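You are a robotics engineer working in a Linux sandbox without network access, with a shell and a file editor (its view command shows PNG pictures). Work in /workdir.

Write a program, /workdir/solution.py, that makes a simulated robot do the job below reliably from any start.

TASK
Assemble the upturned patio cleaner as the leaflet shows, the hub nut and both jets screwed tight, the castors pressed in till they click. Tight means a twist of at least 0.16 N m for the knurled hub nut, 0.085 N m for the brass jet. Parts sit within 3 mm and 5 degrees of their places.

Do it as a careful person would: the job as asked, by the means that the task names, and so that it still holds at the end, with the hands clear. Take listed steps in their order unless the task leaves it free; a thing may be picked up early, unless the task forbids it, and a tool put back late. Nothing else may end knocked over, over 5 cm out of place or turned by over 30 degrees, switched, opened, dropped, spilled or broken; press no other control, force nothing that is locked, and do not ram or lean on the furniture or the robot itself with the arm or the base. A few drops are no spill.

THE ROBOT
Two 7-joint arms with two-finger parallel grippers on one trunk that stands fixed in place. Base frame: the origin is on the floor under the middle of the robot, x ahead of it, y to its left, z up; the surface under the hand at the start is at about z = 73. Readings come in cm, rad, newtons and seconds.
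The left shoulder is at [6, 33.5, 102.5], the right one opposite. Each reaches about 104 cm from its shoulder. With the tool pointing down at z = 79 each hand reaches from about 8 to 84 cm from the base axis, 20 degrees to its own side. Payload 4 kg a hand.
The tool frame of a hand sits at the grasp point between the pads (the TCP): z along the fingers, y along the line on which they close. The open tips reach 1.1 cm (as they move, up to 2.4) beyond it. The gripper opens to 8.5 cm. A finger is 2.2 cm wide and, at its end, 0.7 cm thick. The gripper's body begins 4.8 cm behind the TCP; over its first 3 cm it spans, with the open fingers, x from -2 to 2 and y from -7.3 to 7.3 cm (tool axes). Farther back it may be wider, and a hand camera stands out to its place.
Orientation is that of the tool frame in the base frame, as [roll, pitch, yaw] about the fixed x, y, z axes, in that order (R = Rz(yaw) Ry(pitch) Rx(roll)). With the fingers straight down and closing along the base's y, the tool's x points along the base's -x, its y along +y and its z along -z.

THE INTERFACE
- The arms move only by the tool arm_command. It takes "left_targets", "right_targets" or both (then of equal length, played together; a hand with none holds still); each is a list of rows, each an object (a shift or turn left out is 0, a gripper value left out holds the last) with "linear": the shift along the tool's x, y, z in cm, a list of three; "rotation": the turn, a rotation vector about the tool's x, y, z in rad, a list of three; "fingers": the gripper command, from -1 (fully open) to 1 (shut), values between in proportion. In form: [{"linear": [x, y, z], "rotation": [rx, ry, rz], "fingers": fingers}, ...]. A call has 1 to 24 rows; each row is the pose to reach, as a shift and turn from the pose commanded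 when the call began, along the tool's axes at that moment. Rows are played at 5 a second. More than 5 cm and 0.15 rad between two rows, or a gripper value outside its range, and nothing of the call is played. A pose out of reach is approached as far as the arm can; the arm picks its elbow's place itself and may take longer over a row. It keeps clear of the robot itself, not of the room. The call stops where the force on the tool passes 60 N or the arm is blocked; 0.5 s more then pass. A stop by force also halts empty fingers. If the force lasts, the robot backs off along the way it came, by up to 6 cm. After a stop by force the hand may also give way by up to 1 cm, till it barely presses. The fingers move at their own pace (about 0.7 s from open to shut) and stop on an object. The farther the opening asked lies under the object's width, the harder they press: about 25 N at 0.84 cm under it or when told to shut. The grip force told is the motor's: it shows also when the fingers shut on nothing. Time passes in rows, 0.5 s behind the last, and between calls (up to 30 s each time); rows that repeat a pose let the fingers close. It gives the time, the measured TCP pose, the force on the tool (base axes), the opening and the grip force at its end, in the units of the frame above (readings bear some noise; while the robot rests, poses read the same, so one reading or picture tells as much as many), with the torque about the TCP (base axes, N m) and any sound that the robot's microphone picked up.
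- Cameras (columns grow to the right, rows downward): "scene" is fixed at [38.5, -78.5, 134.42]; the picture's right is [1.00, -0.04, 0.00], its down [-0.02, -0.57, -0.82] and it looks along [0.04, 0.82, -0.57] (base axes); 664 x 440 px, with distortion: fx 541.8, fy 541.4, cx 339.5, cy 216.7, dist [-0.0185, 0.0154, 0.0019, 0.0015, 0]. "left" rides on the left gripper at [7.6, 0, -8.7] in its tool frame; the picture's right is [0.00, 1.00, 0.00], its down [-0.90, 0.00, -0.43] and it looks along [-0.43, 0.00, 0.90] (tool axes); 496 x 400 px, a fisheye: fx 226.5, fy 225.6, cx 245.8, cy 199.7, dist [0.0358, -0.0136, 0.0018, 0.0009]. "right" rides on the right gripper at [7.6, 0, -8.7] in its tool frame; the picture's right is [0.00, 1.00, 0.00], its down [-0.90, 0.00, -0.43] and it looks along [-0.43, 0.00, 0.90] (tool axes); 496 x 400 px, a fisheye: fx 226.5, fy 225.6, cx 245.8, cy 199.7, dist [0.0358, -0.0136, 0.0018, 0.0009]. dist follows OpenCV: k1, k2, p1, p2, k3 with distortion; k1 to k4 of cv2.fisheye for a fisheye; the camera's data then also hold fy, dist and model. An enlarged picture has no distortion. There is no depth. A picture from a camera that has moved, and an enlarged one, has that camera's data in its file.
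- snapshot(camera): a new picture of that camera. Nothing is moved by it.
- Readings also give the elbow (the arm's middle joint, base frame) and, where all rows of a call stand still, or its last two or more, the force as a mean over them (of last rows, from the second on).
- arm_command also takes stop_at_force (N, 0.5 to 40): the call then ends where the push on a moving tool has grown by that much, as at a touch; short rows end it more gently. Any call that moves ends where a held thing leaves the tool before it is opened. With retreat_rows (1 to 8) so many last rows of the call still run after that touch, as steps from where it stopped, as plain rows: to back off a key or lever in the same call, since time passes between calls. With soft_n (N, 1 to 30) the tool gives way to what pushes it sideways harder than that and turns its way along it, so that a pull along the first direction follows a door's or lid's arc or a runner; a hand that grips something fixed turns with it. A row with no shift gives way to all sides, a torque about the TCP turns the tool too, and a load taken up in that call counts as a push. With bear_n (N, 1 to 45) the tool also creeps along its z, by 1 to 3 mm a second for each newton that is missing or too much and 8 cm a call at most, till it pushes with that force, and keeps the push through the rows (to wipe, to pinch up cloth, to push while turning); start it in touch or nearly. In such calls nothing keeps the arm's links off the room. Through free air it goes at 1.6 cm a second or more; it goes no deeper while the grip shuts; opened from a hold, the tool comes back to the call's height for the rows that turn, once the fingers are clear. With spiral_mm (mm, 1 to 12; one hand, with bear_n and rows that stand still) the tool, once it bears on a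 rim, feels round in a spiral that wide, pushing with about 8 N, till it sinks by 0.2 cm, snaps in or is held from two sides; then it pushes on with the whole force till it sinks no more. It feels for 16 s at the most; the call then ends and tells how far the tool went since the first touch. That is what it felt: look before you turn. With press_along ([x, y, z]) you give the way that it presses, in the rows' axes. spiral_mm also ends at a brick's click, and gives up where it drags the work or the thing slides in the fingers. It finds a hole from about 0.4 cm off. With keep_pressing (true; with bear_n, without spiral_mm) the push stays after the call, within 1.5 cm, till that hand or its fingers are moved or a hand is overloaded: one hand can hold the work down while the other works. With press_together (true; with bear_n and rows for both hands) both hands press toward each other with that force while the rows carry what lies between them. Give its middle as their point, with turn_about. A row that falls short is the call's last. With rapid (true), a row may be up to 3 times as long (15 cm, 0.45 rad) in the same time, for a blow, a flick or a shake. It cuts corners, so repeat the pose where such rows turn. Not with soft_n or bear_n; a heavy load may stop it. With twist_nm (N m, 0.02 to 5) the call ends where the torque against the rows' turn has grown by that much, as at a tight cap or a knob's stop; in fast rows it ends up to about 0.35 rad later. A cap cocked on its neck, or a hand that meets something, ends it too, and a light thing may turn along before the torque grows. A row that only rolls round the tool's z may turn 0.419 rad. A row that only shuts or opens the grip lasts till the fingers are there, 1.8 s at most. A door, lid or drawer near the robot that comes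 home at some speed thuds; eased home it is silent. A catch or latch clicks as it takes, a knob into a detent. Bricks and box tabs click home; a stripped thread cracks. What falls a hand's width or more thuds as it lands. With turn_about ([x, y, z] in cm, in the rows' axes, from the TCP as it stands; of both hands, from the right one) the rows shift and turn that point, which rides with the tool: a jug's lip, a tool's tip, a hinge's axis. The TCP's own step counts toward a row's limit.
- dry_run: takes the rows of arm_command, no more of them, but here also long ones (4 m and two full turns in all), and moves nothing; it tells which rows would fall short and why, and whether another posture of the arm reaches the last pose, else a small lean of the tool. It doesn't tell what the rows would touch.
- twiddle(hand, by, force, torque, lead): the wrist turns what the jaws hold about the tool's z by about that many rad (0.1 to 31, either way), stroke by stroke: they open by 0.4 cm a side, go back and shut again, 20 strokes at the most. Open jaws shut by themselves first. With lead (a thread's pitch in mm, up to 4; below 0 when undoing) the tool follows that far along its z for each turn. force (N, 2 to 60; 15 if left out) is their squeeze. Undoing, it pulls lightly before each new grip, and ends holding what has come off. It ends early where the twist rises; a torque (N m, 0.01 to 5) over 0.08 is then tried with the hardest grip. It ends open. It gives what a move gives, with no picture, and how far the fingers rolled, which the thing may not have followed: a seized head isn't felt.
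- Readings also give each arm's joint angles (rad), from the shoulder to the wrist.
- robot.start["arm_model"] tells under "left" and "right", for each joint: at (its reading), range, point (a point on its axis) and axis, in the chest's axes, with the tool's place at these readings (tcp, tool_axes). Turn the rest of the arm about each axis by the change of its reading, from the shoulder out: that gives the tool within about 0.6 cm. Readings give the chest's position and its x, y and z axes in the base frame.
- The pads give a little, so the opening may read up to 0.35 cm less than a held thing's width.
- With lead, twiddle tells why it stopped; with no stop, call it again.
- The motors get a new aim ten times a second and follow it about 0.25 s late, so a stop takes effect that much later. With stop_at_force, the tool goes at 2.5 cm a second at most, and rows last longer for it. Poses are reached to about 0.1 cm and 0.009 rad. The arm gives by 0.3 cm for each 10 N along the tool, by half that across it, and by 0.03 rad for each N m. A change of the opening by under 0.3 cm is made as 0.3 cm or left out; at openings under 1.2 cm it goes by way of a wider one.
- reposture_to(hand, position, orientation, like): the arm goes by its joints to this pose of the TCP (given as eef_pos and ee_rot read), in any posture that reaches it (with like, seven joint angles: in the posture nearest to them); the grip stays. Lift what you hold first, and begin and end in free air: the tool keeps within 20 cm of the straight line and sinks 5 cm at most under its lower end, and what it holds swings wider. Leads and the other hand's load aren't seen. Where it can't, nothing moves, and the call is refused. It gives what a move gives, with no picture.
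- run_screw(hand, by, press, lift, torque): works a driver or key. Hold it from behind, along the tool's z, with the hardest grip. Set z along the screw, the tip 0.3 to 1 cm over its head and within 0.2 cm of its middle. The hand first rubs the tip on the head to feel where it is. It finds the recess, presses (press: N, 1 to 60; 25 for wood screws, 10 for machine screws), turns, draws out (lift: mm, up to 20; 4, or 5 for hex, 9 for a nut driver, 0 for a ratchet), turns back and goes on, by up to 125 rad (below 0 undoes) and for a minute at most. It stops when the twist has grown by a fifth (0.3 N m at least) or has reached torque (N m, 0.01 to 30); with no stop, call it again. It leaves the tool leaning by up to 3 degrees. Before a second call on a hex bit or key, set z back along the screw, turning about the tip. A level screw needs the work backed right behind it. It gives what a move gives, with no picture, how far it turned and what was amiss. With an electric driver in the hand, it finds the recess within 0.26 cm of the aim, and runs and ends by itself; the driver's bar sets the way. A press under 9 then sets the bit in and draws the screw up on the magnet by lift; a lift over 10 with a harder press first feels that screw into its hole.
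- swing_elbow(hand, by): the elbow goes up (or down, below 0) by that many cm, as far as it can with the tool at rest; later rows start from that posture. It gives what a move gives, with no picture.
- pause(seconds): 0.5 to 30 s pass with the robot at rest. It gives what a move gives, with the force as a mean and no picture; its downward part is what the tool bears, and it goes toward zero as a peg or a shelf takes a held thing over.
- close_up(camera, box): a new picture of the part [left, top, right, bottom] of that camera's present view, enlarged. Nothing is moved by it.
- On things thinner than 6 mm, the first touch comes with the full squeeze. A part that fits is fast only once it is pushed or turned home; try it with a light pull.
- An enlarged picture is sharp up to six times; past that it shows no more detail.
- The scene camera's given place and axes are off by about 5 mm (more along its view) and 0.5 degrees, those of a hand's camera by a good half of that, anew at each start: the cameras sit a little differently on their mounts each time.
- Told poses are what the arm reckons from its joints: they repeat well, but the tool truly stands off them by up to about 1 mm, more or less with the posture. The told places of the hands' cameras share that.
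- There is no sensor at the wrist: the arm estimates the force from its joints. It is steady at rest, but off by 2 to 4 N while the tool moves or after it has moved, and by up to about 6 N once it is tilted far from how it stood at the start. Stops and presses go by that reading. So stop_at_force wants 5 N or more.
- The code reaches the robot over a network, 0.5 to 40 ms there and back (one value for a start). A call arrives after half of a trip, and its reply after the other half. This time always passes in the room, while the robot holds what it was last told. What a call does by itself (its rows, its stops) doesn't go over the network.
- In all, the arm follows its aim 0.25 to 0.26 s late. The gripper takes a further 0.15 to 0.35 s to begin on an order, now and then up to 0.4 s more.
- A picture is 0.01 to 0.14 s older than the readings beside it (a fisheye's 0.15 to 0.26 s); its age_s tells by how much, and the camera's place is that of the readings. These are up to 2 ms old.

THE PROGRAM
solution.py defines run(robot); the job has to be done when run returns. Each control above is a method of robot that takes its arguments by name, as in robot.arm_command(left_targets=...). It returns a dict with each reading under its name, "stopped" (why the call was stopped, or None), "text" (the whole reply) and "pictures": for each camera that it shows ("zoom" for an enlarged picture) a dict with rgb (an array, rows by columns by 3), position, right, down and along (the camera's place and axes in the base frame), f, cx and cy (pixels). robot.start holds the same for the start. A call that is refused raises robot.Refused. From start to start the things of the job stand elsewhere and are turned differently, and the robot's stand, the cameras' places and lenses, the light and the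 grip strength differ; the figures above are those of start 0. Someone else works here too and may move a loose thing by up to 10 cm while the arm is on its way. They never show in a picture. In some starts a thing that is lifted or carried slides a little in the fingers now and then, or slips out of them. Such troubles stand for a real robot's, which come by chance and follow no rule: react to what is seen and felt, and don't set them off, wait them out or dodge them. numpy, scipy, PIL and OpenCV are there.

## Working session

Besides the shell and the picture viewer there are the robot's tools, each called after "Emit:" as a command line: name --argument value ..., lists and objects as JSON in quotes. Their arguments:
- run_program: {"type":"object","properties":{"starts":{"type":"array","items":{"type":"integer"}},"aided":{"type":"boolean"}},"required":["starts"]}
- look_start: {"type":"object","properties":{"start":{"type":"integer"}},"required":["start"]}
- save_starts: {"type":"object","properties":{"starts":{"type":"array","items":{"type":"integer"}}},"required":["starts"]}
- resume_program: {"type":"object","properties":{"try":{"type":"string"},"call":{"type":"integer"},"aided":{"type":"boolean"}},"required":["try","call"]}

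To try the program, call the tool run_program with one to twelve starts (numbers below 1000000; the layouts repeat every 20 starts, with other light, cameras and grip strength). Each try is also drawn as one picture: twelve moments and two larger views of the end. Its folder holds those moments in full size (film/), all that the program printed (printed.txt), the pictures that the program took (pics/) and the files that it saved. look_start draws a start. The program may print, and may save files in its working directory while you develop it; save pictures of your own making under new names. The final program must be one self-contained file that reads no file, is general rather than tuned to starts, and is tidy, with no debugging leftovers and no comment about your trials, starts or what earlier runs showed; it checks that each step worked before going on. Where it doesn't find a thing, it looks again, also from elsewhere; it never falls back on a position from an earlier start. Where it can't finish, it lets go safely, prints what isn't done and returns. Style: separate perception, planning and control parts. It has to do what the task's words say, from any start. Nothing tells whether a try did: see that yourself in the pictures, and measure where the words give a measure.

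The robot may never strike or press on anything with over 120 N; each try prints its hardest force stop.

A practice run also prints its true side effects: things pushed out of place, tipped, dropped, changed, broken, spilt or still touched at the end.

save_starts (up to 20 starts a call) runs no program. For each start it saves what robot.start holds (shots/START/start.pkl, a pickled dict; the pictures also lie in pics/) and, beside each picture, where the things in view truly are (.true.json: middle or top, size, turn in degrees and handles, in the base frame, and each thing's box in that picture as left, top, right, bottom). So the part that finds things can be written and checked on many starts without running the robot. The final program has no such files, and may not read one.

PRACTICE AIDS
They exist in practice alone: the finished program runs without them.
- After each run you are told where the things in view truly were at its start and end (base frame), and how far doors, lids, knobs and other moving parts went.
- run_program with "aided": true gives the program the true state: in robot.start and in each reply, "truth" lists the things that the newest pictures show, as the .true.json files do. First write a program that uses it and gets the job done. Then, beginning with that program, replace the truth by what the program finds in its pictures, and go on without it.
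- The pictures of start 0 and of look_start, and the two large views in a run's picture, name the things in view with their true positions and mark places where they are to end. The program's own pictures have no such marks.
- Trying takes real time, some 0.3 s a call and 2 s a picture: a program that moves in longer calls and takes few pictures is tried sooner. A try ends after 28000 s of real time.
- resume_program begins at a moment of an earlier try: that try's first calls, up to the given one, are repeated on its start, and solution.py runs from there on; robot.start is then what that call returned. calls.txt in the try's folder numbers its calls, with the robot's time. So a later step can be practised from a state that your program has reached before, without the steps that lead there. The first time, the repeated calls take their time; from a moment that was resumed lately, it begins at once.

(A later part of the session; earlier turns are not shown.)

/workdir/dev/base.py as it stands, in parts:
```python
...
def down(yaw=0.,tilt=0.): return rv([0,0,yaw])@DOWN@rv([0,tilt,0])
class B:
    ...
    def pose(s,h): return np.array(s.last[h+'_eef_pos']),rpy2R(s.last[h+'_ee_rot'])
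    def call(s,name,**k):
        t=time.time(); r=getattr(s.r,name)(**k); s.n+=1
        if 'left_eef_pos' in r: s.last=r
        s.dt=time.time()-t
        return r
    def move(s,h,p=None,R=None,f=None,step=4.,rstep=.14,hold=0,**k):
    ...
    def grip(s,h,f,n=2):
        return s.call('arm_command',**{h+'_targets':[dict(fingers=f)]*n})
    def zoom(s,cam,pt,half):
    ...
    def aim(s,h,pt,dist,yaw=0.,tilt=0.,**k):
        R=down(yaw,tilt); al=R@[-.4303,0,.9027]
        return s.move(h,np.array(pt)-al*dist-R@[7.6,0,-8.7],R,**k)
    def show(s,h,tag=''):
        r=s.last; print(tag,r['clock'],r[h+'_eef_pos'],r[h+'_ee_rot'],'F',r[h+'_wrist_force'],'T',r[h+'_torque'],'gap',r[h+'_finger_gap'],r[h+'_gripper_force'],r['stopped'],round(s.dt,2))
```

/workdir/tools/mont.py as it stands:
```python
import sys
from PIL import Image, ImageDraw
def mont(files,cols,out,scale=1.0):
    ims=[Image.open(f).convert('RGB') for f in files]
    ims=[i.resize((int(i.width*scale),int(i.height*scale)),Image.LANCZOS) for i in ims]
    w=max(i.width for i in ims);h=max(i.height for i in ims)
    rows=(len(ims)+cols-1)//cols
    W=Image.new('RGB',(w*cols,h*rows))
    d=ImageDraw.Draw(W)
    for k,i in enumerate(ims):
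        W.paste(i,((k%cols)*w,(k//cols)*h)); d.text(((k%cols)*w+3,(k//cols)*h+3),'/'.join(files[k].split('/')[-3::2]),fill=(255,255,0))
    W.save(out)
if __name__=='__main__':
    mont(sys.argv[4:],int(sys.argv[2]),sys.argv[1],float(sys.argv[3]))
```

View /tmp/m.png

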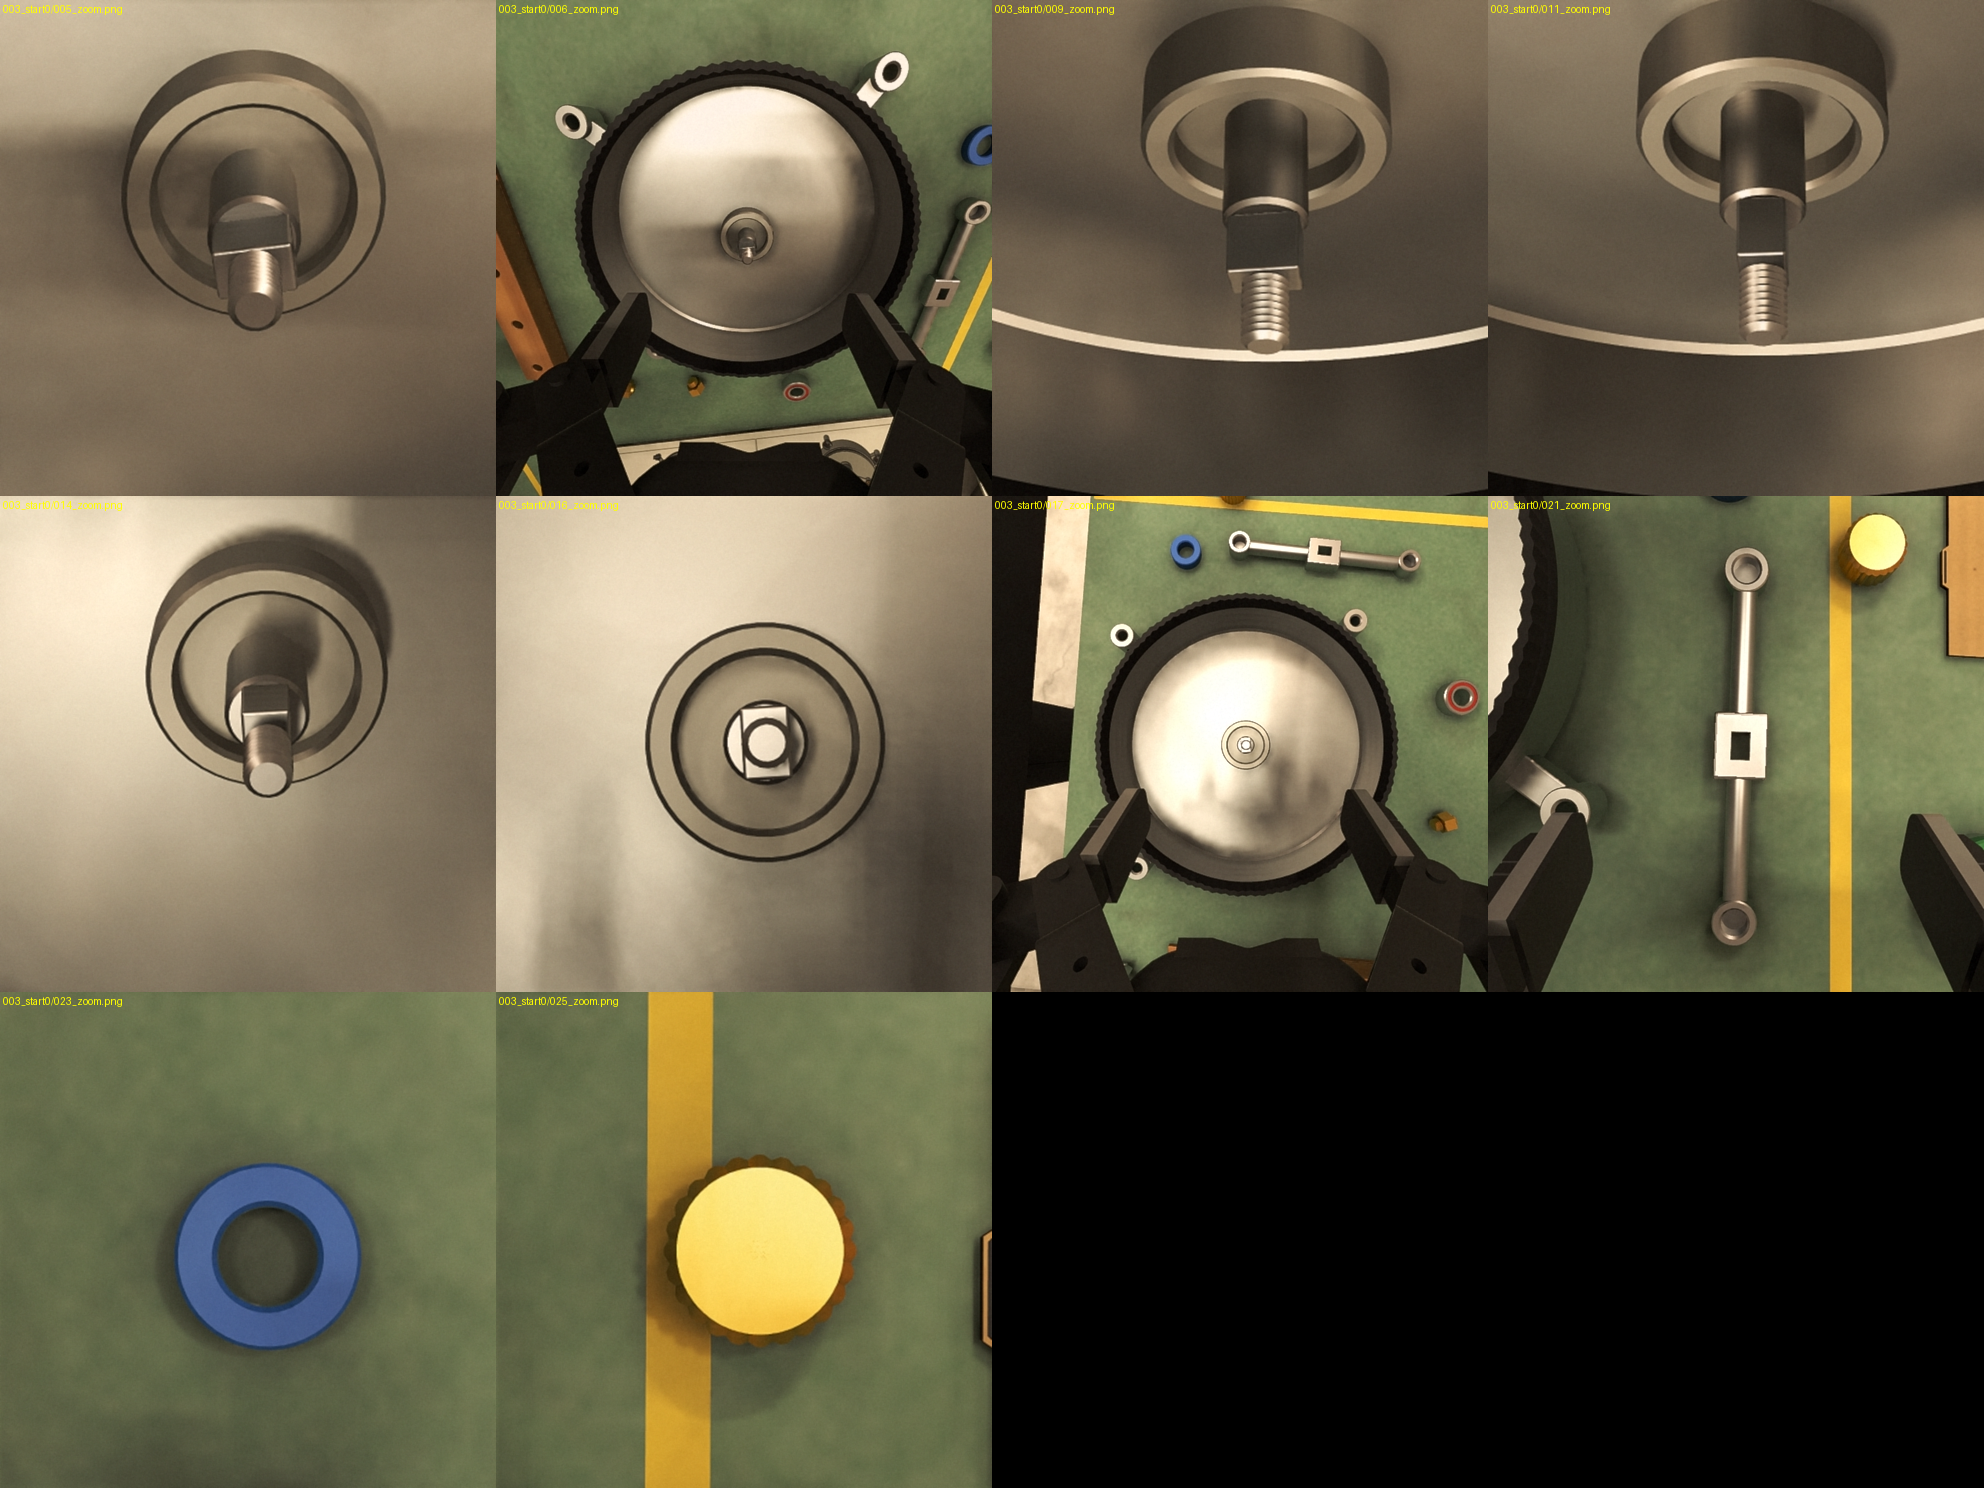

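View /tmp/m2.png

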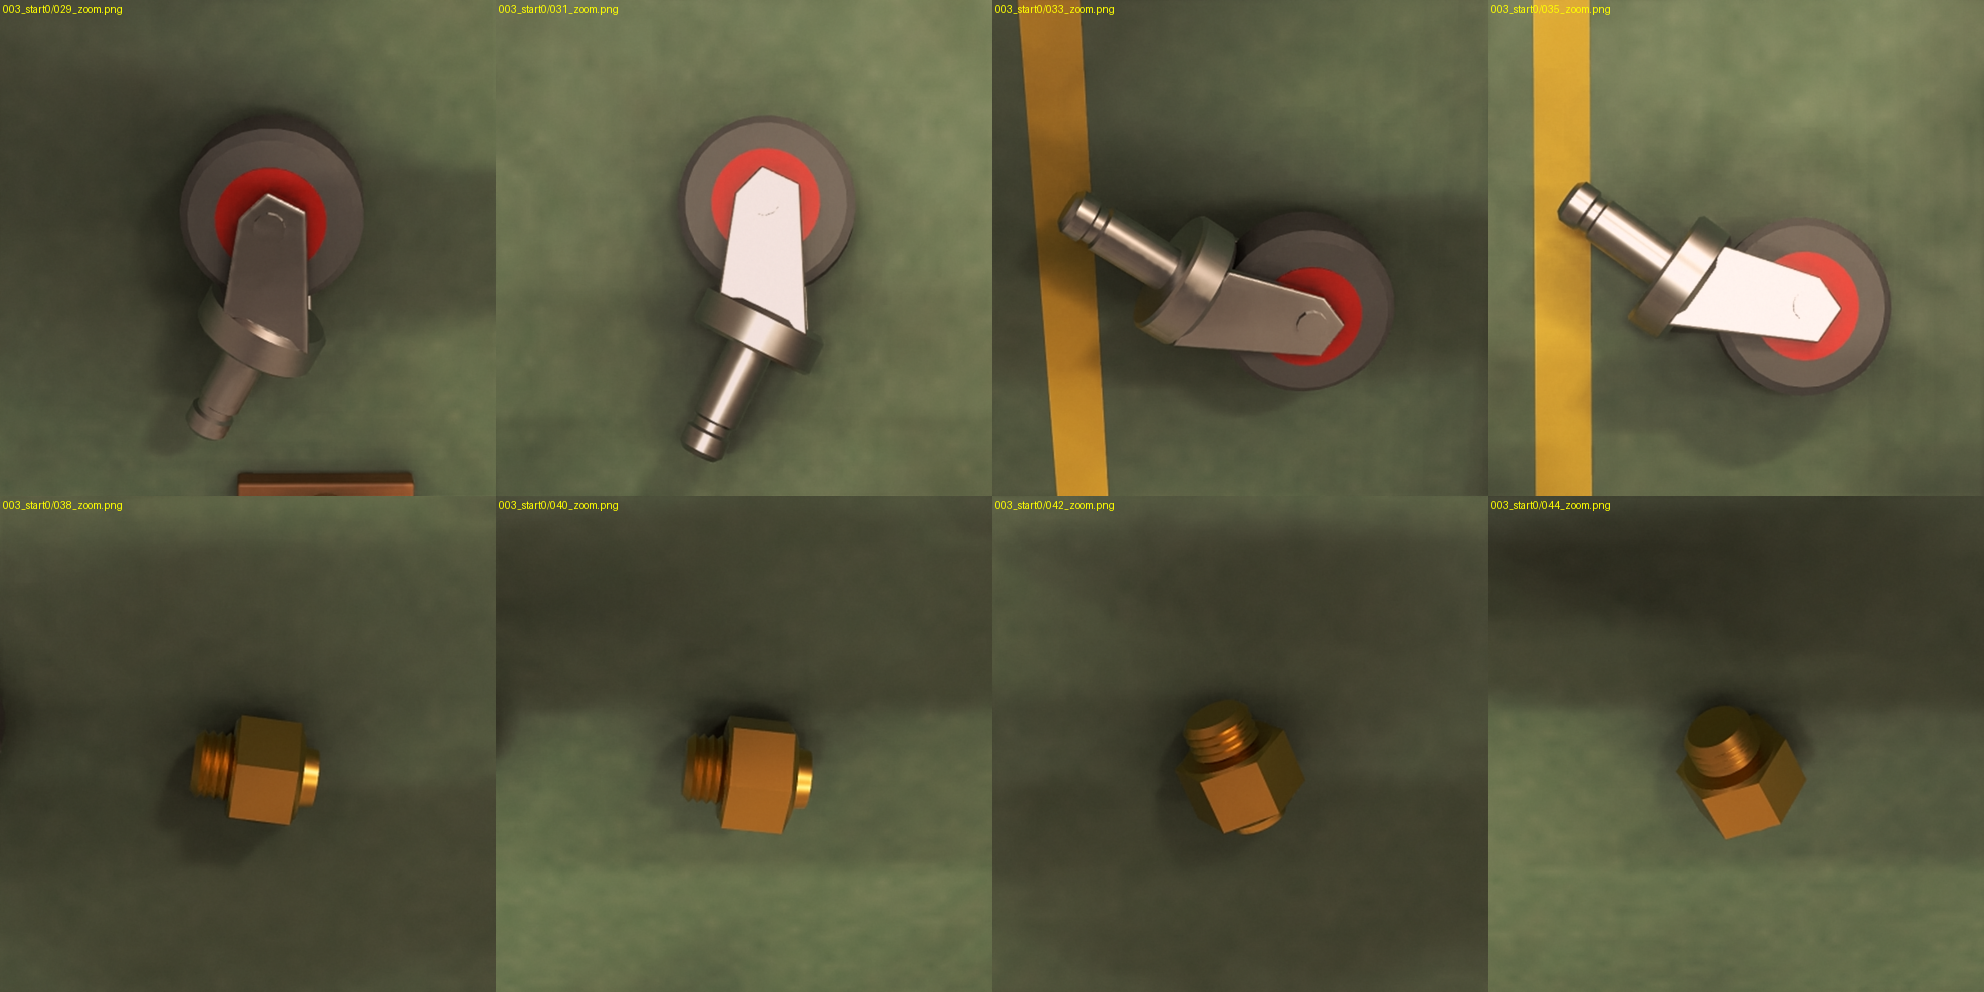

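```bash
cd /workdir; cat > tools/geo.py <<'E'
import json,numpy as np,cv2
class P:
    def __init__(s,path):
        j=json.load(open(path+'.json')); s.j=j; s.pos=np.array(j['position']); s.ax=np.array([j['right'],j['down'],j['along']]); s.f=j['f']; s.c=np.array([j['cx'],j['cy']]); s.im=cv2.imread(path+'.png')
    def ray(s,u,v): d=np.array([(u-s.c[0])/s.f,(v-s.c[1])/s.f,1])@s.ax; return d/np.linalg.norm(d)
    def at(s,u,v,z): d=s.ray(u,v); return s.pos+d*(z-s.pos[2])/d[2]
    def proj(s,X): q=(np.asarray(X)-s.pos)@s.ax.T; return s.f*q[...,:2]/q[...,2:]+s.c
def tri(obs):
    A=np.zeros((3,3));b=np.zeros(3)
    for p,u,v in obs:
        d=p.ray(u,v);M=np.eye(3)-np.outer(d,d);A+=M;b+=M@p.pos
    X=np.linalg.solve(A,b); return X.round(3),[(p.proj(X)-[u,v]).round(1).tolist() for p,u,v in obs]
E
python3 - <<'E'
import sys; sys.path.insert(0,'tools')
from geo import *
g=lambda n:P(f'runs/003_start0/pics/{n:03d}_zoom')
a,b,c,d,e,f,h=g(5),g(9),g(11),g(14),g(16),g(17),g(6)
print('top',tri([(a,256,311),(b,1265-992,346),(c,1763-1488,338),(d,268,778-496),(e,766-496,742-496)]))
print('cup top',tri([(a,253.5,196),(b,1266-992,143),(c,1763-1488,132),(d,267,678-496),(e,765-496,742-496)]))
print(e.pos,e.f)
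for z in (75,75.5,76): print(z,(e.pos[2]-z)/e.f*np.array([239,188,174]))
for z in (77.5,78,78.5): print(z,(e.pos[2]-z)/e.f*np.array([84,72,47,37]))
print('lug',tri([(h,891-496,72),(f,1121-992,635-496)]),tri([(h,571-496,121),(f,1136-992,868-496)]))
E
```

```text
top (array([41.456,  3.296, 78.566]), [[7.6, 9.9], [-7.5, -0.8], [-4.2, -4.2], [-3.1, 0.6], [-0.3, -0.3]])
cup top (array([41.475,  3.307, 74.489]), [[7.1, 11.9], [-7.9, -1.7], [-5.1, -4.2], [-3.5, 0.9], [-0.8, -0.4]])
[41.22  3.24 98.9 ] 1304.2
75 [4.37977304 3.44517712 3.18862138]
75.5 [4.28814599 3.37310228 3.12191382]
76 [4.19651894 3.30102745 3.05520626]
77.5 [1.37831621 1.18141389 0.77120074 0.60711547]
78 [1.34611256 1.15381077 0.75318203 0.59293053]
78.5 [1.31390891 1.12620764 0.73516332 0.57874559]
lug (array([29.735, 12.157, 75.271]), [[-1.2, 0.4], [-0.3, -0.8]]) (array([32.471, -8.596, 74.853]), [[0.0, -0.0], [0.0, -0.0]])
```

```bash
cd /workdir; cat > /tmp/e.py <<'E'
def run(robot):
    b=B(robot); h='left'
    b.move(h,[58,15,82],down(0))
    b.move(h,[54,15,82],down(0))
    for f in (-.4,0,.25,.5,.75,1):
        b.move(h,[54,15,76.3],down(math.pi/2*0),f=f,hold=5); b.show(h,'f%s'%f)
        r=b.move(h,[54,15,73.5],step=.2,stop_at_force=6); b.show(h,' touch'); 
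        if f==0: print(r['text'])
        r=b.call('pause',seconds=.5); b.show(h,' rest')
        b.move(h,[54,15,77.5])
    for t in (.785,-.785,.5,-1.0):
        b.move(h,[54,15,82],down(0))
        b.move(h,[50,27,82],down(0))
        b.move(h,[46,27,77.],down(0,t),f=.5,hold=5); b.show(h,'t%s'%t)
        r=b.move(h,[46,27,74],step=.2,stop_at_force=6); b.show(h,' touch')
        r=b.call('pause',seconds=.5); b.show(h,' rest')
        b.move(h,[46,27,82])
    b.move(h,[41.2,3.1,90],down(0))
    for f in (-1,0,.5,1):
        b.grip(h,f,1); b.show(h); b.call('snapshot',camera=h); p,R=b.pose(h); b.zoom(h,p+R@[0,0,1],90)
        b.zoom('scene',p+R@[0,0,-5],80)
    b.move(h,R=down(-math.pi/2));b.move('right',[45,-40,105])
    for f in (-1,0,.5,1):
        b.grip(h,f,1); p,R=b.pose(h);b.zoom('scene',p+R@[0,0,-5],70)
    b.zoom('scene',p+R@[0,0,-15],160)
    b.move(h,R=down(0));b.zoom('scene',p+R@[0,0,-15],160); b.zoom('scene',p+R@[0,0,-5],70)
E
cat dev/base.py /tmp/e.py > solution.py; cat > tools/last.sh <<'E'
ls -d /workdir/runs/* | tail -${1:-1}
E
```

```text
(no output)
```

Emit:
run_program --starts '[0]' --aided true

```text
start 0: the program ran to its end; ended at 105 s after 82 calls; force stops 0; side effects: none; picture: runs/004_start0/film.png
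truly, at the start (base frame, cm): patio cleaner deck middle [41.2, 3.1, 75.9], turned 98.0 degrees; ball bearing middle [60.4, 9.0, 73.6], turned 40.0 degrees; seal collar middle [34.2, 20.8, 73.4], turned 63.0 degrees; spray bar middle [47.0, 21.3, 73.6], turned -2.0 degrees; knurled hub nut middle [38.1, 27.3, 73.7], turned -142.0 degrees; castor middle [30.7, -19.6, 74.0], turned -117.0 degrees; castor middle [62.2, -30.5, 74.0], turned 167.0 degrees; castor middle [59.3, -17.4, 74.1], turned 159.0 degrees; castor middle [42.2, -26.0, 74.0], turned 144.0 degrees; brass jet middle [60.4, -10.6, 73.8], turned 171.0 degrees; brass jet middle [60.0, -2.6, 73.8], turned 112.0 degrees; grease tin middle [53.5, 32.3, 73.8], turned -75.0 degrees; cup seal middle [49.8, -33.8, 73.4], turned -90.0 degrees; hollow dowel middle [56.5, -34.0, 73.6], turned -90.0 degrees; cup seal middle [42.9, -34.1, 73.4], turned -90.0 degrees; brown mailer right inner wall middle [38.7, 33.7, 73.1], turned to -0.0 degrees (shut 90.0, open 0.0)
truly, at the end (base frame, cm): patio cleaner deck middle [41.2, 3.1, 75.9], turned 98.0 degrees; ball bearing middle [60.4, 9.0, 73.6], turned 40.0 degrees; seal collar middle [34.2, 20.8, 73.4], turned 63.0 degrees; spray bar middle [47.0, 21.3, 73.6], turned -2.0 degrees; knurled hub nut middle [38.1, 27.3, 73.7], turned -142.0 degrees; castor middle [30.7, -19.6, 74.0], turned -117.0 degrees; castor middle [62.2, -30.5, 74.0], turned 167.0 degrees; castor middle [59.3, -17.4, 74.1], turned 159.0 degrees; castor middle [42.2, -26.0, 74.0], turned 144.0 degrees; brass jet middle [60.4, -10.6, 73.8], turned 171.0 degrees; brass jet middle [60.0, -2.6, 73.8], turned 112.0 degrees; seal retainer middle [43.1, -40.7, 73.5], turned -90.0 degrees; seal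 retainer middle [49.7, -40.4, 73.5], turned -90.0 degrees; cup seal middle [42.9, -34.1, 73.4], turned -90.0 degrees; cup seal middle [49.8, -33.8, 73.4], turned -90.0 degrees; seal retainer middle [36.5, -40.2, 73.5], turned -90.0 degrees
truly, parts that move: brown mailer right inner wall turns from 90 (shut) to 0 (open) degrees: -0 at the start, -0 to -0 on the way, -0 at the end; brown mailer right lid wing turns from 90 (shut) to 0 (open) degrees: 0 at the start, 0 to 0 on the way, 0 at the end; brown mailer right back ear turns from 90 (shut) to 0 (open) degrees: 0 at the start, 0 to 0 on the way, 0 at the end; brown mailer right wall top turns from 90 (shut) to 0 (open) degrees: -0 at the start, -0 to -0 on the way, -0 at the end; brown mailer right outer wall turns from 90 (shut) to 0 (open) degrees: -0 at the start, -0 to -0 on the way, -0 at the end
, 0.54] gap 2.08 0.1 None 0.78
 touch 78.8 [47.42, 27.05, 77.75] [3.136, 0.613, -3.142] F [0.4, -1.3, 0.4] T [-0.06, -0.15, 0.35] gap 2.08 0.1 None 0.32
 rest 79.9 [47.42, 27.04, 77.76] [3.136, 0.613, -3.142] F [0.3, -1.2, 0.4] T [-0.06, -0.16, 0.35] gap 2.08 0.1 None 0.34
 86.0 [41.26, 3.06, 89.89] [3.142, 0.003, -3.136] F [-2.0, -1.6, -0.7] T [0.16, -0.17, 0.1] gap 8.53 0.1 None 0.36
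zoom 55 left [155, 159, 335, 339] 2.29 times; it has an f, cx and cy of its own 519.1 250.3 104.6 (496, 496, 3) 0.36
zoom 56 scene [254, 54, 414, 214] 2.74 times; it has an f, cx and cy of its own 1483.7 347.4 447.7 (441, 664, 3) 0.41
 87.4 [41.26, 3.06, 89.89] [3.142, 0.003, -3.136] F [-2.0, -1.8, -0.5] T [0.18, -0.16, 0.11] gap 4.25 0.1 None 0.24
zoom 59 left [155, 159, 335, 339] 2.29 times; it has an f, cx and cy of its own 519.1 250.3 104.6 (496, 496, 3) 0.37
zoom 60 scene [254, 54, 414, 214] 2.74 times; it has an f, cx and cy of its own 1483.7 347.4 447.7 (441, 664, 3) 0.36
 88.7 [41.26, 3.06, 89.89] [3.142, 0.003, -3.136] F [-2.0, -1.7, -0.5] T [0.18, -0.15, 0.08] gap 2.11 0.1 None 0.21
zoom 63 left [155, 159, 335, 339] 2.29 times; it has an f, cx and cy of its own 519.1 250.3 104.6 (496, 496, 3) 0.37
zoom 64 scene [254, 54, 414, 214] 2.74 times; it has an f, cx and cy of its own 1483.7 347.4 447.7 (441, 664, 3) 0.37
 90.0 [41.26, 3.06, 89.89] [3.142, 0.003, -3.136] F [-2.0, -1.8, -0.7] T [0.18, -0.15, 0.1] gap 0.0 18.8 None 0.24
zoom 67 left [155, 159, 335, 339] 2.29 times; it has an f, cx and cy of its own 519.1 250.3 104.6 (496, 496, 3) 0.37
zoom 68 scene [254, 54, 414, 214] 2.74 times; it has an f, cx and cy of its own 1483.7 347.4 447.7 (441, 664, 3) 0.36
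zoom 72 scene [264, 64, 404, 204] 3.13 times; it has an f, cx and cy of its own 1696.9 349.6 480.3 (441, 664, 3) 0.39
zoom 74 scene [264, 64, 404, 204] 3.13 times; it has an f, cx and cy of its own 1696.9 349.6 480.3 (441, 664, 3) 0.46
zoom 76 scene [264, 64, 404, 204] 3.13 times; it has an f, cx and cy of its own 1696.9 349.6 480.3 (441, 664, 3) 0.37
zoom 78 scene [264, 64, 404, 204] 3.13 times; it has an f, cx and cy of its own 1696.9 349.6 480.3 (441, 664, 3) 0.36
zoom 79 scene [174, 0, 494, 235] 1.86 times; it has an f, cx and cy of its own 1007.9 342.9 406.4 (441, 664, 3) 0.41
zoom 81 scene [174, 0, 494, 235] 1.86 times; it has an f, cx and cy of its own 1007.9 342.9 406.4 (441, 664, 3) 0.53
zoom 82 scene [264, 64, 404, 204] 3.13 times; it has an f, cx and cy of its own 1696.9 349.6 480.3 (441, 664, 3) 0.34
```

```bash
cd /workdir; d=$(sh tools/last.sh); cut -c1-220 $d/printed.txt | grep -v -e ^right -e ^chest -e ^zoom; python3 tools/mont.py /tmp/m.png 4 .75 $(ls $d/pics/*zoom*.png)
```

```text
f-0.4 4.5 [53.97, 14.99, 76.26] [-3.142, 0.0, 3.141] F [-0.3, 0.5, -1.1] T [-0.07, -0.01, 0.08] gap 5.92 0.2 None 0.41
 touch 7.0 [53.98, 15.0, 74.88] [-3.142, -0.002, 3.141] F [-1.0, -0.2, 0.3] T [0.09, -0.09, 0.11] gap 5.92 0.0 stopped in row 10 (left hand): the force on the tool changed by as much as was asked; the commanded pose now 
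 rest 8.1 [53.99, 14.99, 74.88] [-3.142, -0.002, 3.141] F [-0.9, -0.4, -0.1] T [0.08, -0.12, 0.09] gap 5.92 0.0 None 0.39
f0 10.5 [53.94, 15.01, 76.27] [-3.142, 0.0, 3.141] F [-1.4, 0.4, 0.6] T [-0.22, -0.24, 0.1] gap 4.25 0.0 None 0.35
 touch 12.8 [53.95, 15.0, 75.2] [-3.142, 0.0, 3.141] F [-0.7, 0.0, 1.3] T [-0.05, -0.07, 0.07] gap 4.25 0.0 stopped in row 9 (left hand): the force on the tool changed by as much as was asked; the commanded pose now lies
clock: 12.8
left_eef_pos: [53.95, 15.0, 75.2]
left_ee_rot: [-3.142, 0.0, 3.141]
left_wrist_force: [-0.7, 0.0, 1.3]
left_torque: [-0.05, -0.07, 0.07]
left_finger_gap: 4.25
left_gripper_force: 0.0
left_joint angles: [0.126, 0.888, -0.386, 1.604, 0.449, 0.74, 2.423]
left_elbow: [38.3, 29.5, 129.19]
left joints allow a turn about the tool's z of: [1.047, -6.283]
stopped in row 9 (left hand): the force on the tool changed by as much as was asked; the commanded pose now lies on the row's line, as far along as the tool got
 rest 13.8 [53.97, 15.0, 75.2] [-3.142, 0.0, 3.141] F [-0.6, 0.1, 0.9] T [-0.04, -0.05, 0.08] gap 4.25 0.0 None 0.33
f0.25 16.3 [53.99, 14.98, 76.34] [-3.142, 0.002, 3.141] F [-0.4, -2.4, -0.6] T [0.34, -0.15, 0.09] gap 3.25 0.0 None 0.34
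 touch 18.6 [53.99, 14.97, 75.3] [-3.142, 0.0, 3.141] F [-0.7, -1.3, -0.1] T [0.16, -0.17, 0.11] gap 3.25 0.0 stopped in row 9 (left hand): the force on the tool changed by as much as was asked; the commanded pose now li
 rest 19.6 [54.0, 14.97, 75.3] [-3.142, 0.0, 3.141] F [-0.7, -1.1, -0.6] T [0.15, -0.18, 0.09] gap 3.25 0.0 None 0.34
f0.5 22.1 [53.98, 14.97, 76.31] [-3.142, 0.002, 3.141] F [-0.3, -0.6, 0.1] T [0.06, -0.03, 0.01] gap 2.11 0.1 None 0.32
 touch 24.3 [53.97, 14.94, 75.4] [-3.142, 0.0, 3.141] F [-0.9, -2.6, 1.5] T [0.23, -0.09, 0.09] gap 2.11 0.1 stopped in row 8 (left hand): the force on the tool changed by as much as was asked; the commanded pose now lie
 rest 25.3 [53.98, 14.95, 75.41] [-3.142, 0.002, 3.141] F [-0.9, -2.5, 0.8] T [0.21, -0.11, 0.1] gap 2.11 0.0 None 0.35
f0.75 27.8 [53.99, 14.97, 76.31] [-3.142, -0.007, 3.142] F [0.0, 0.4, 1.2] T [-0.04, -0.04, 0.28] gap 1.05 0.0 None 0.33
 touch 29.9 [54.05, 14.97, 75.41] [-3.142, -0.007, 3.142] F [-1.3, -0.9, 0.7] T [0.06, -0.15, 0.2] gap 1.05 0.0 stopped in row 8 (left hand): the force on the tool changed by as much as was asked; the commanded pose now 
 rest 30.9 [54.05, 14.97, 75.41] [-3.142, -0.007, 3.142] F [-1.3, -0.7, 1.0] T [0.04, -0.19, 0.21] gap 1.05 0.0 None 0.32
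f1 33.4 [54.0, 14.99, 76.32] [-3.14, 0.002, 3.141] F [-0.3, -0.2, 0.0] T [0.08, -0.07, 0.09] gap 0.0 18.2 None 0.35
 touch 35.7 [54.04, 14.97, 75.37] [-3.14, 0.002, 3.141] F [-1.0, 0.1, 0.8] T [0.0, -0.04, 0.11] gap 0.0 17.8 stopped in row 9 (left hand): the force on the tool changed by as much as was asked; the commanded pose now lie
 rest 36.7 [54.05, 14.98, 75.37] [-3.14, 0.002, 3.141] F [-0.9, 0.2, 0.2] T [-0.02, -0.05, 0.12] gap 0.0 18.5 None 0.41
t0.785 42.5 [46.03, 27.08, 77.06] [3.137, -0.787, -3.138] F [-1.0, -0.8, -2.3] T [0.15, 0.19, -0.22] gap 2.08 0.1 None 0.54
 touch 45.2 [46.03, 26.99, 75.48] [3.137, -0.789, -3.138] F [-1.2, 0.2, -0.4] T [-0.12, 0.22, -0.05] gap 2.08 0.2 stopped in row 11 (left hand): the force on the tool changed by as much as was asked; the commanded pose n
 rest 46.2 [46.03, 26.99, 75.48] [3.136, -0.788, -3.138] F [-1.2, 0.2, -0.9] T [-0.12, 0.21, -0.05] gap 2.08 0.1 None 0.23
t-0.785 53.1 [47.07, 26.98, 78.27] [-3.14, 0.583, 3.14] F [-2.2, -2.6, -0.9] T [0.12, -0.55, 0.39] gap 2.08 0.1 None 0.62
 touch 56.5 [46.59, 27.04, 76.06] [-3.14, 0.581, 3.14] F [-1.2, -0.1, 0.3] T [-0.13, -0.27, 0.38] gap 2.08 0.0 None 0.71
 rest 57.5 [46.59, 27.04, 76.07] [-3.14, 0.581, 3.14] F [-1.2, -0.1, 0.4] T [-0.14, -0.28, 0.39] gap 2.08 0.1 None 0.37
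t0.5 64.2 [46.05, 26.98, 76.99] [3.136, -0.504, -3.138] F [-2.6, -0.2, 0.2] T [0.0, -0.28, 0.03] gap 2.08 0.1 None 0.6
 touch 66.8 [45.98, 27.02, 75.63] [3.138, -0.504, -3.14] F [-0.6, 1.7, 0.5] T [-0.2, 0.05, 0.18] gap 2.08 0.0 stopped in row 10 (left hand): the force on the tool changed by as much as was asked; the commanded pose now l
 rest 67.8 [45.98, 27.01, 75.63] [3.136, -0.504, -3.138] F [-0.7, 1.8, -0.1] T [-0.19, 0.05, 0.18] gap 2.08 0.1 None 0.2
t-1.0 75.8 [47.63, 27.05, 78.95] [-3.14, 0.621, 3.14] F [-0.3, -0.9, 1.8] T [-0.09, -0.11, 0.54] gap 2.08 0.1 None 0.78
 touch 78.8 [47.42, 27.05, 77.75] [3.136, 0.613, -3.142] F [0.4, -1.3, 0.4] T [-0.06, -0.15, 0.35] gap 2.08 0.1 None 0.32
 rest 79.9 [47.42, 27.04, 77.76] [3.136, 0.613, -3.142] F [0.3, -1.2, 0.4] T [-0.06, -0.16, 0.35] gap 2.08 0.1 None 0.34
 86.0 [41.26, 3.06, 89.89] [3.142, 0.003, -3.136] F [-2.0, -1.6, -0.7] T [0.16, -0.17, 0.1] gap 8.53 0.1 None 0.36
 87.4 [41.26, 3.06, 89.89] [3.142, 0.003, -3.136] F [-2.0, -1.8, -0.5] T [0.18, -0.16, 0.11] gap 4.25 0.1 None 0.24
 88.7 [41.26, 3.06, 89.89] [3.142, 0.003, -3.136] F [-2.0, -1.7, -0.5] T [0.18, -0.15, 0.08] gap 2.11 0.1 None 0.21
 90.0 [41.26, 3.06, 89.89] [3.142, 0.003, -3.136] F [-2.0, -1.8, -0.7] T [0.18, -0.15, 0.1] gap 0.0 18.8 None 0.24
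```

View /tmp/m.png

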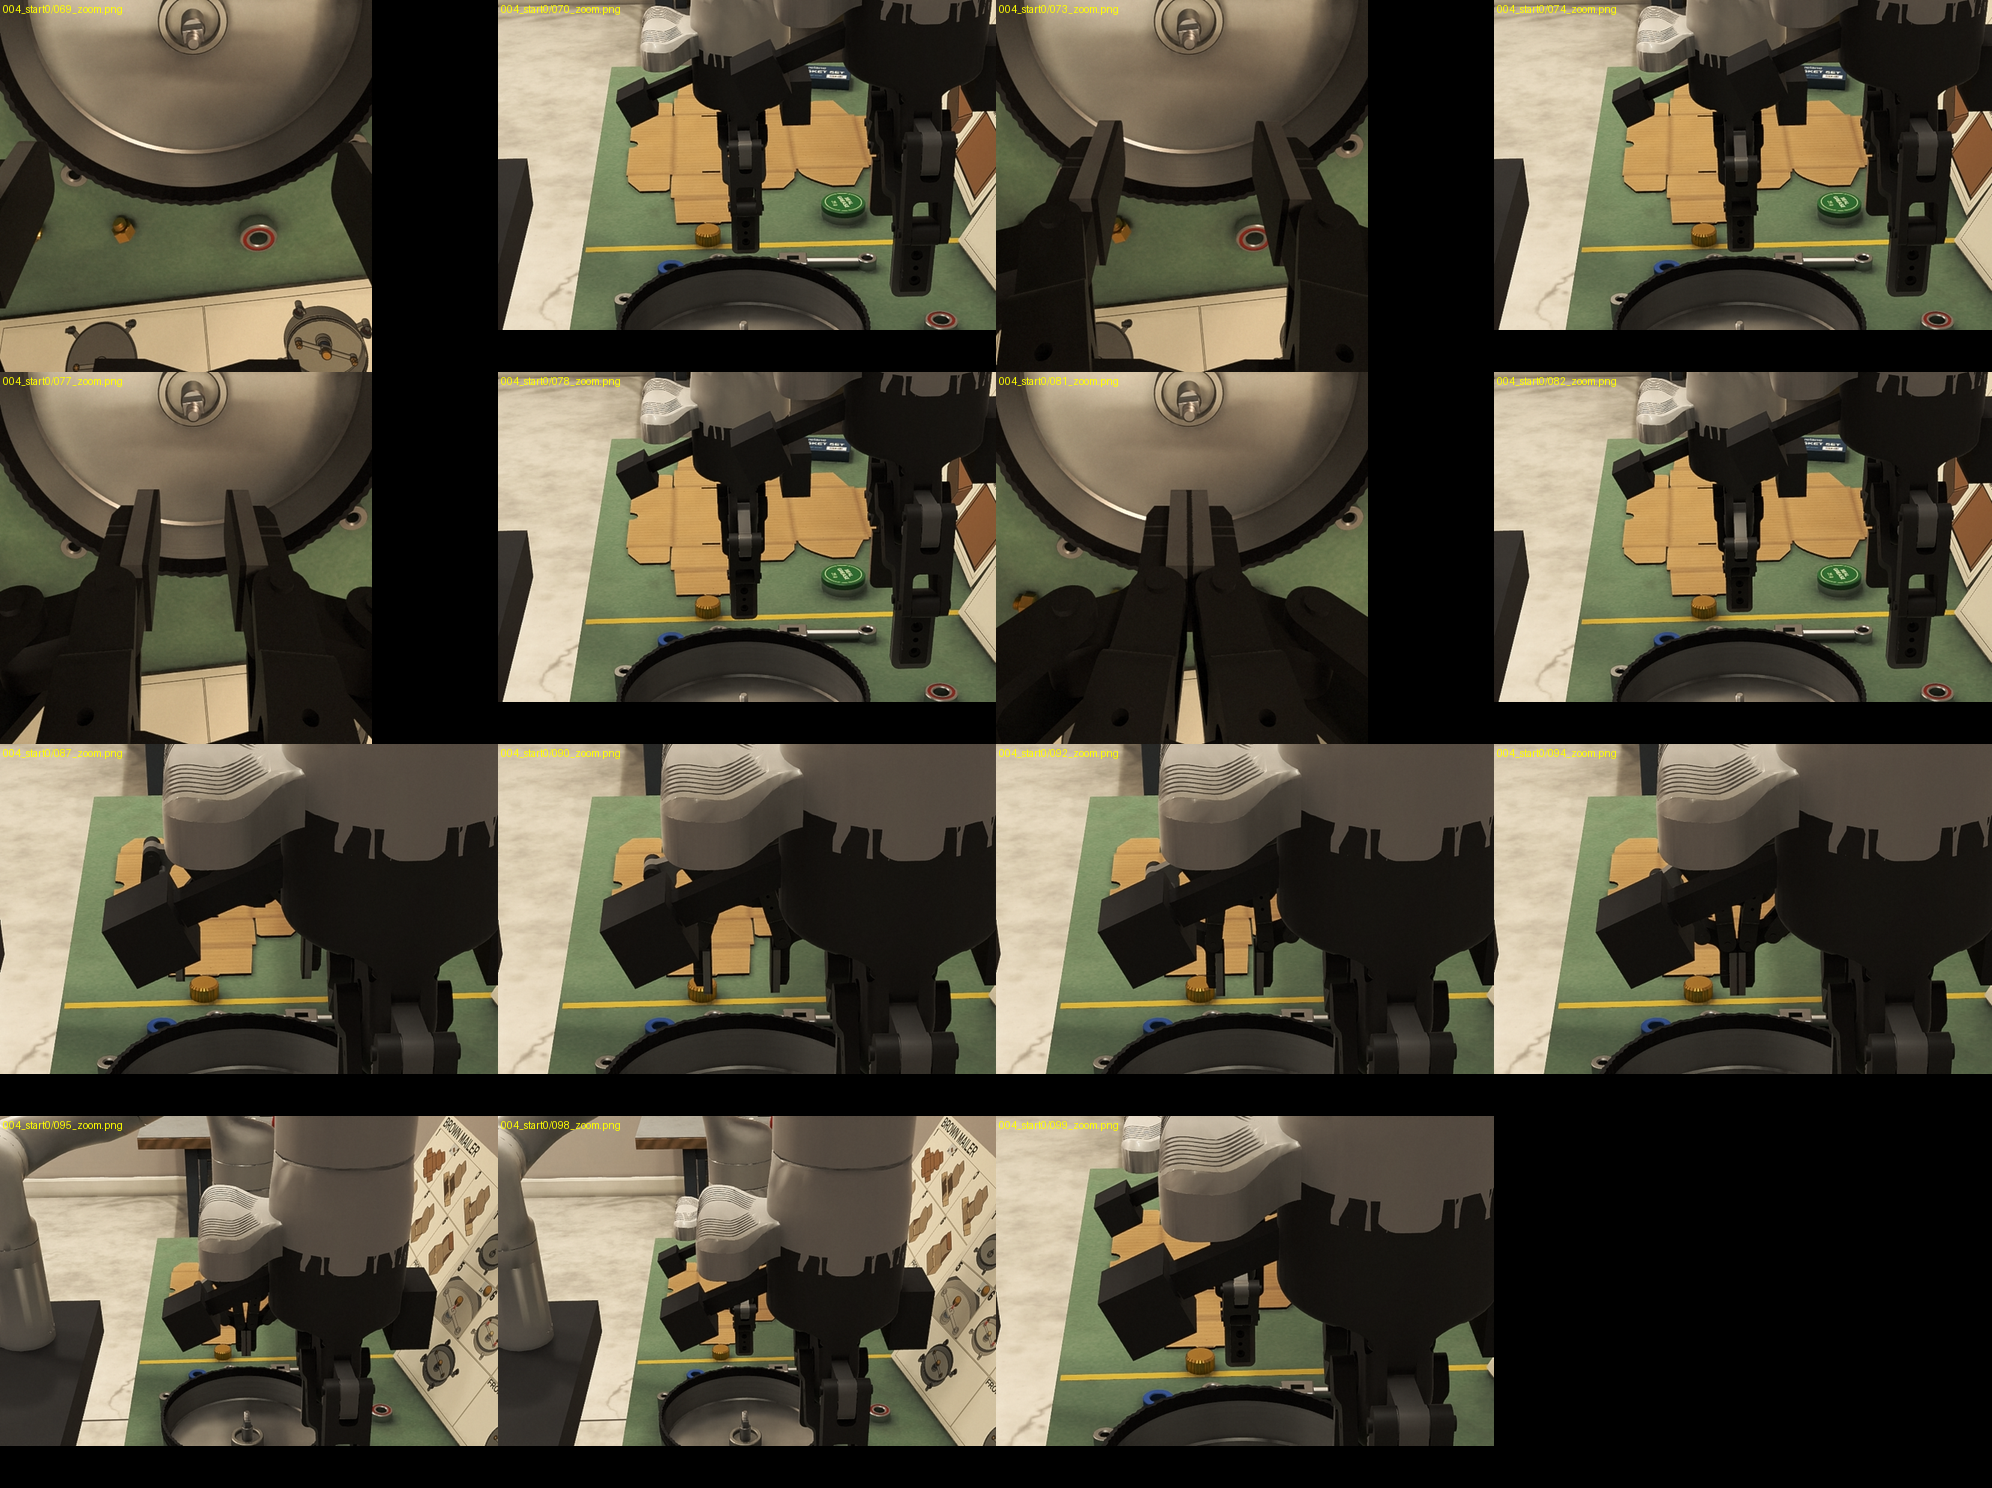

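```bash
cd /workdir; cat > /tmp/e.py <<'E'
def run(robot):
    b=B(robot); log=[]
    def shot(h,tag,P,half):
        z=b.zoom(h,P,half); log.append(dict(tag=tag,hand=h,pic=z,P=P,last={k:v for k,v in b.last.items() if k not in('pictures','truth')}))
    D=np.array([41.2,3.1,76]); lugs=[np.array([41.2+14.6*math.cos(a),3.1+14.6*math.sin(a),75]) for a in np.radians([53,143,233,323])]
    b.move('right',[40,-45,105])
    h='left'
    for yaw,tilt in (0,0),(0,-.45),(-.8,.444),(-1.6,-.5),(-2.4,.1),(-3.1,-.3),(-1.57,.1):
        b.aim(h,D,23,yaw,tilt,hold=3); b.show(h)
        shot(h,'hub',D,42); shot(h,'deck',D,150)
        for l in lugs:
            try: shot(h,'lug',l,28)
            except Exception as e: print(e)
    for P,hh,tag in ([47,21.3,73.6],110,'bar'),([34.2,20.8,73.6],42,'collar'),([38.1,27.3,73.7],42,'nut'),([60.4,9,73.6],42,'bearing'):
        for yaw,tilt in (0,.444 if P[0]<50 else 0),(-1.57,-.5),(-.6,-.3):
            b.move(h,b.pose(h)[0]*[1,1,0]+[0,0,88])
            b.aim(h,P,21,yaw,tilt,hold=3); b.show(h); shot(h,tag,P,hh)
            if tag=='bar':
                for q in (-7.8,0,7.8): shot(h,'bar',np.array(P)+[q,0,0],35)
    b.move(h,[45,25,95],down(0))
    for yaw in (0,-1.57):
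        b.move(h,[42,-8,92],down(yaw),hold=3)
        for f in (-1,0,1):
            b.grip(h,f,1); p,R=b.pose(h); shot('scene','hand',p+R@[0,0,-4],75); shot(h,'fingers',p+R@[0,0,1],90)
        shot('scene','hand',p+R@[0,0,-12],130)
    b.move(h,[40,45,105],down(0),f=-1)
    h='right'
    for P,hh,tag in ([30.7,-19.6,74.0],45,'castor'),([42.2,-26.0,74.0],45,'castor2'),([60.4,-10.6,73.8],42,'jet'),([46,-17,75],130,'rack'),(D,150,'deck'):
        for yaw,tilt in (0,.444 if P[0]<50 else 0),(-1.57,.1),(-2.5,-.2 if P[0]<50 else .3),(.7,-.5):
            b.move(h,b.pose(h)[0]*[1,1,0]+[0,0,88])
            b.aim(h,P,21 if hh<100 else 25,yaw,tilt,hold=3); b.show(h); shot(h,tag,P,hh)
            if tag=='deck':
                shot(h,'hub',D,42)
                for l in lugs:
                    try: shot(h,'lug',l,28)
                    except Exception as e: print(e)
    pickle.dump(log,open('log.pkl','wb'))
E
cat dev/base.py /tmp/e.py > solution.py
```

```text
(no output)
```

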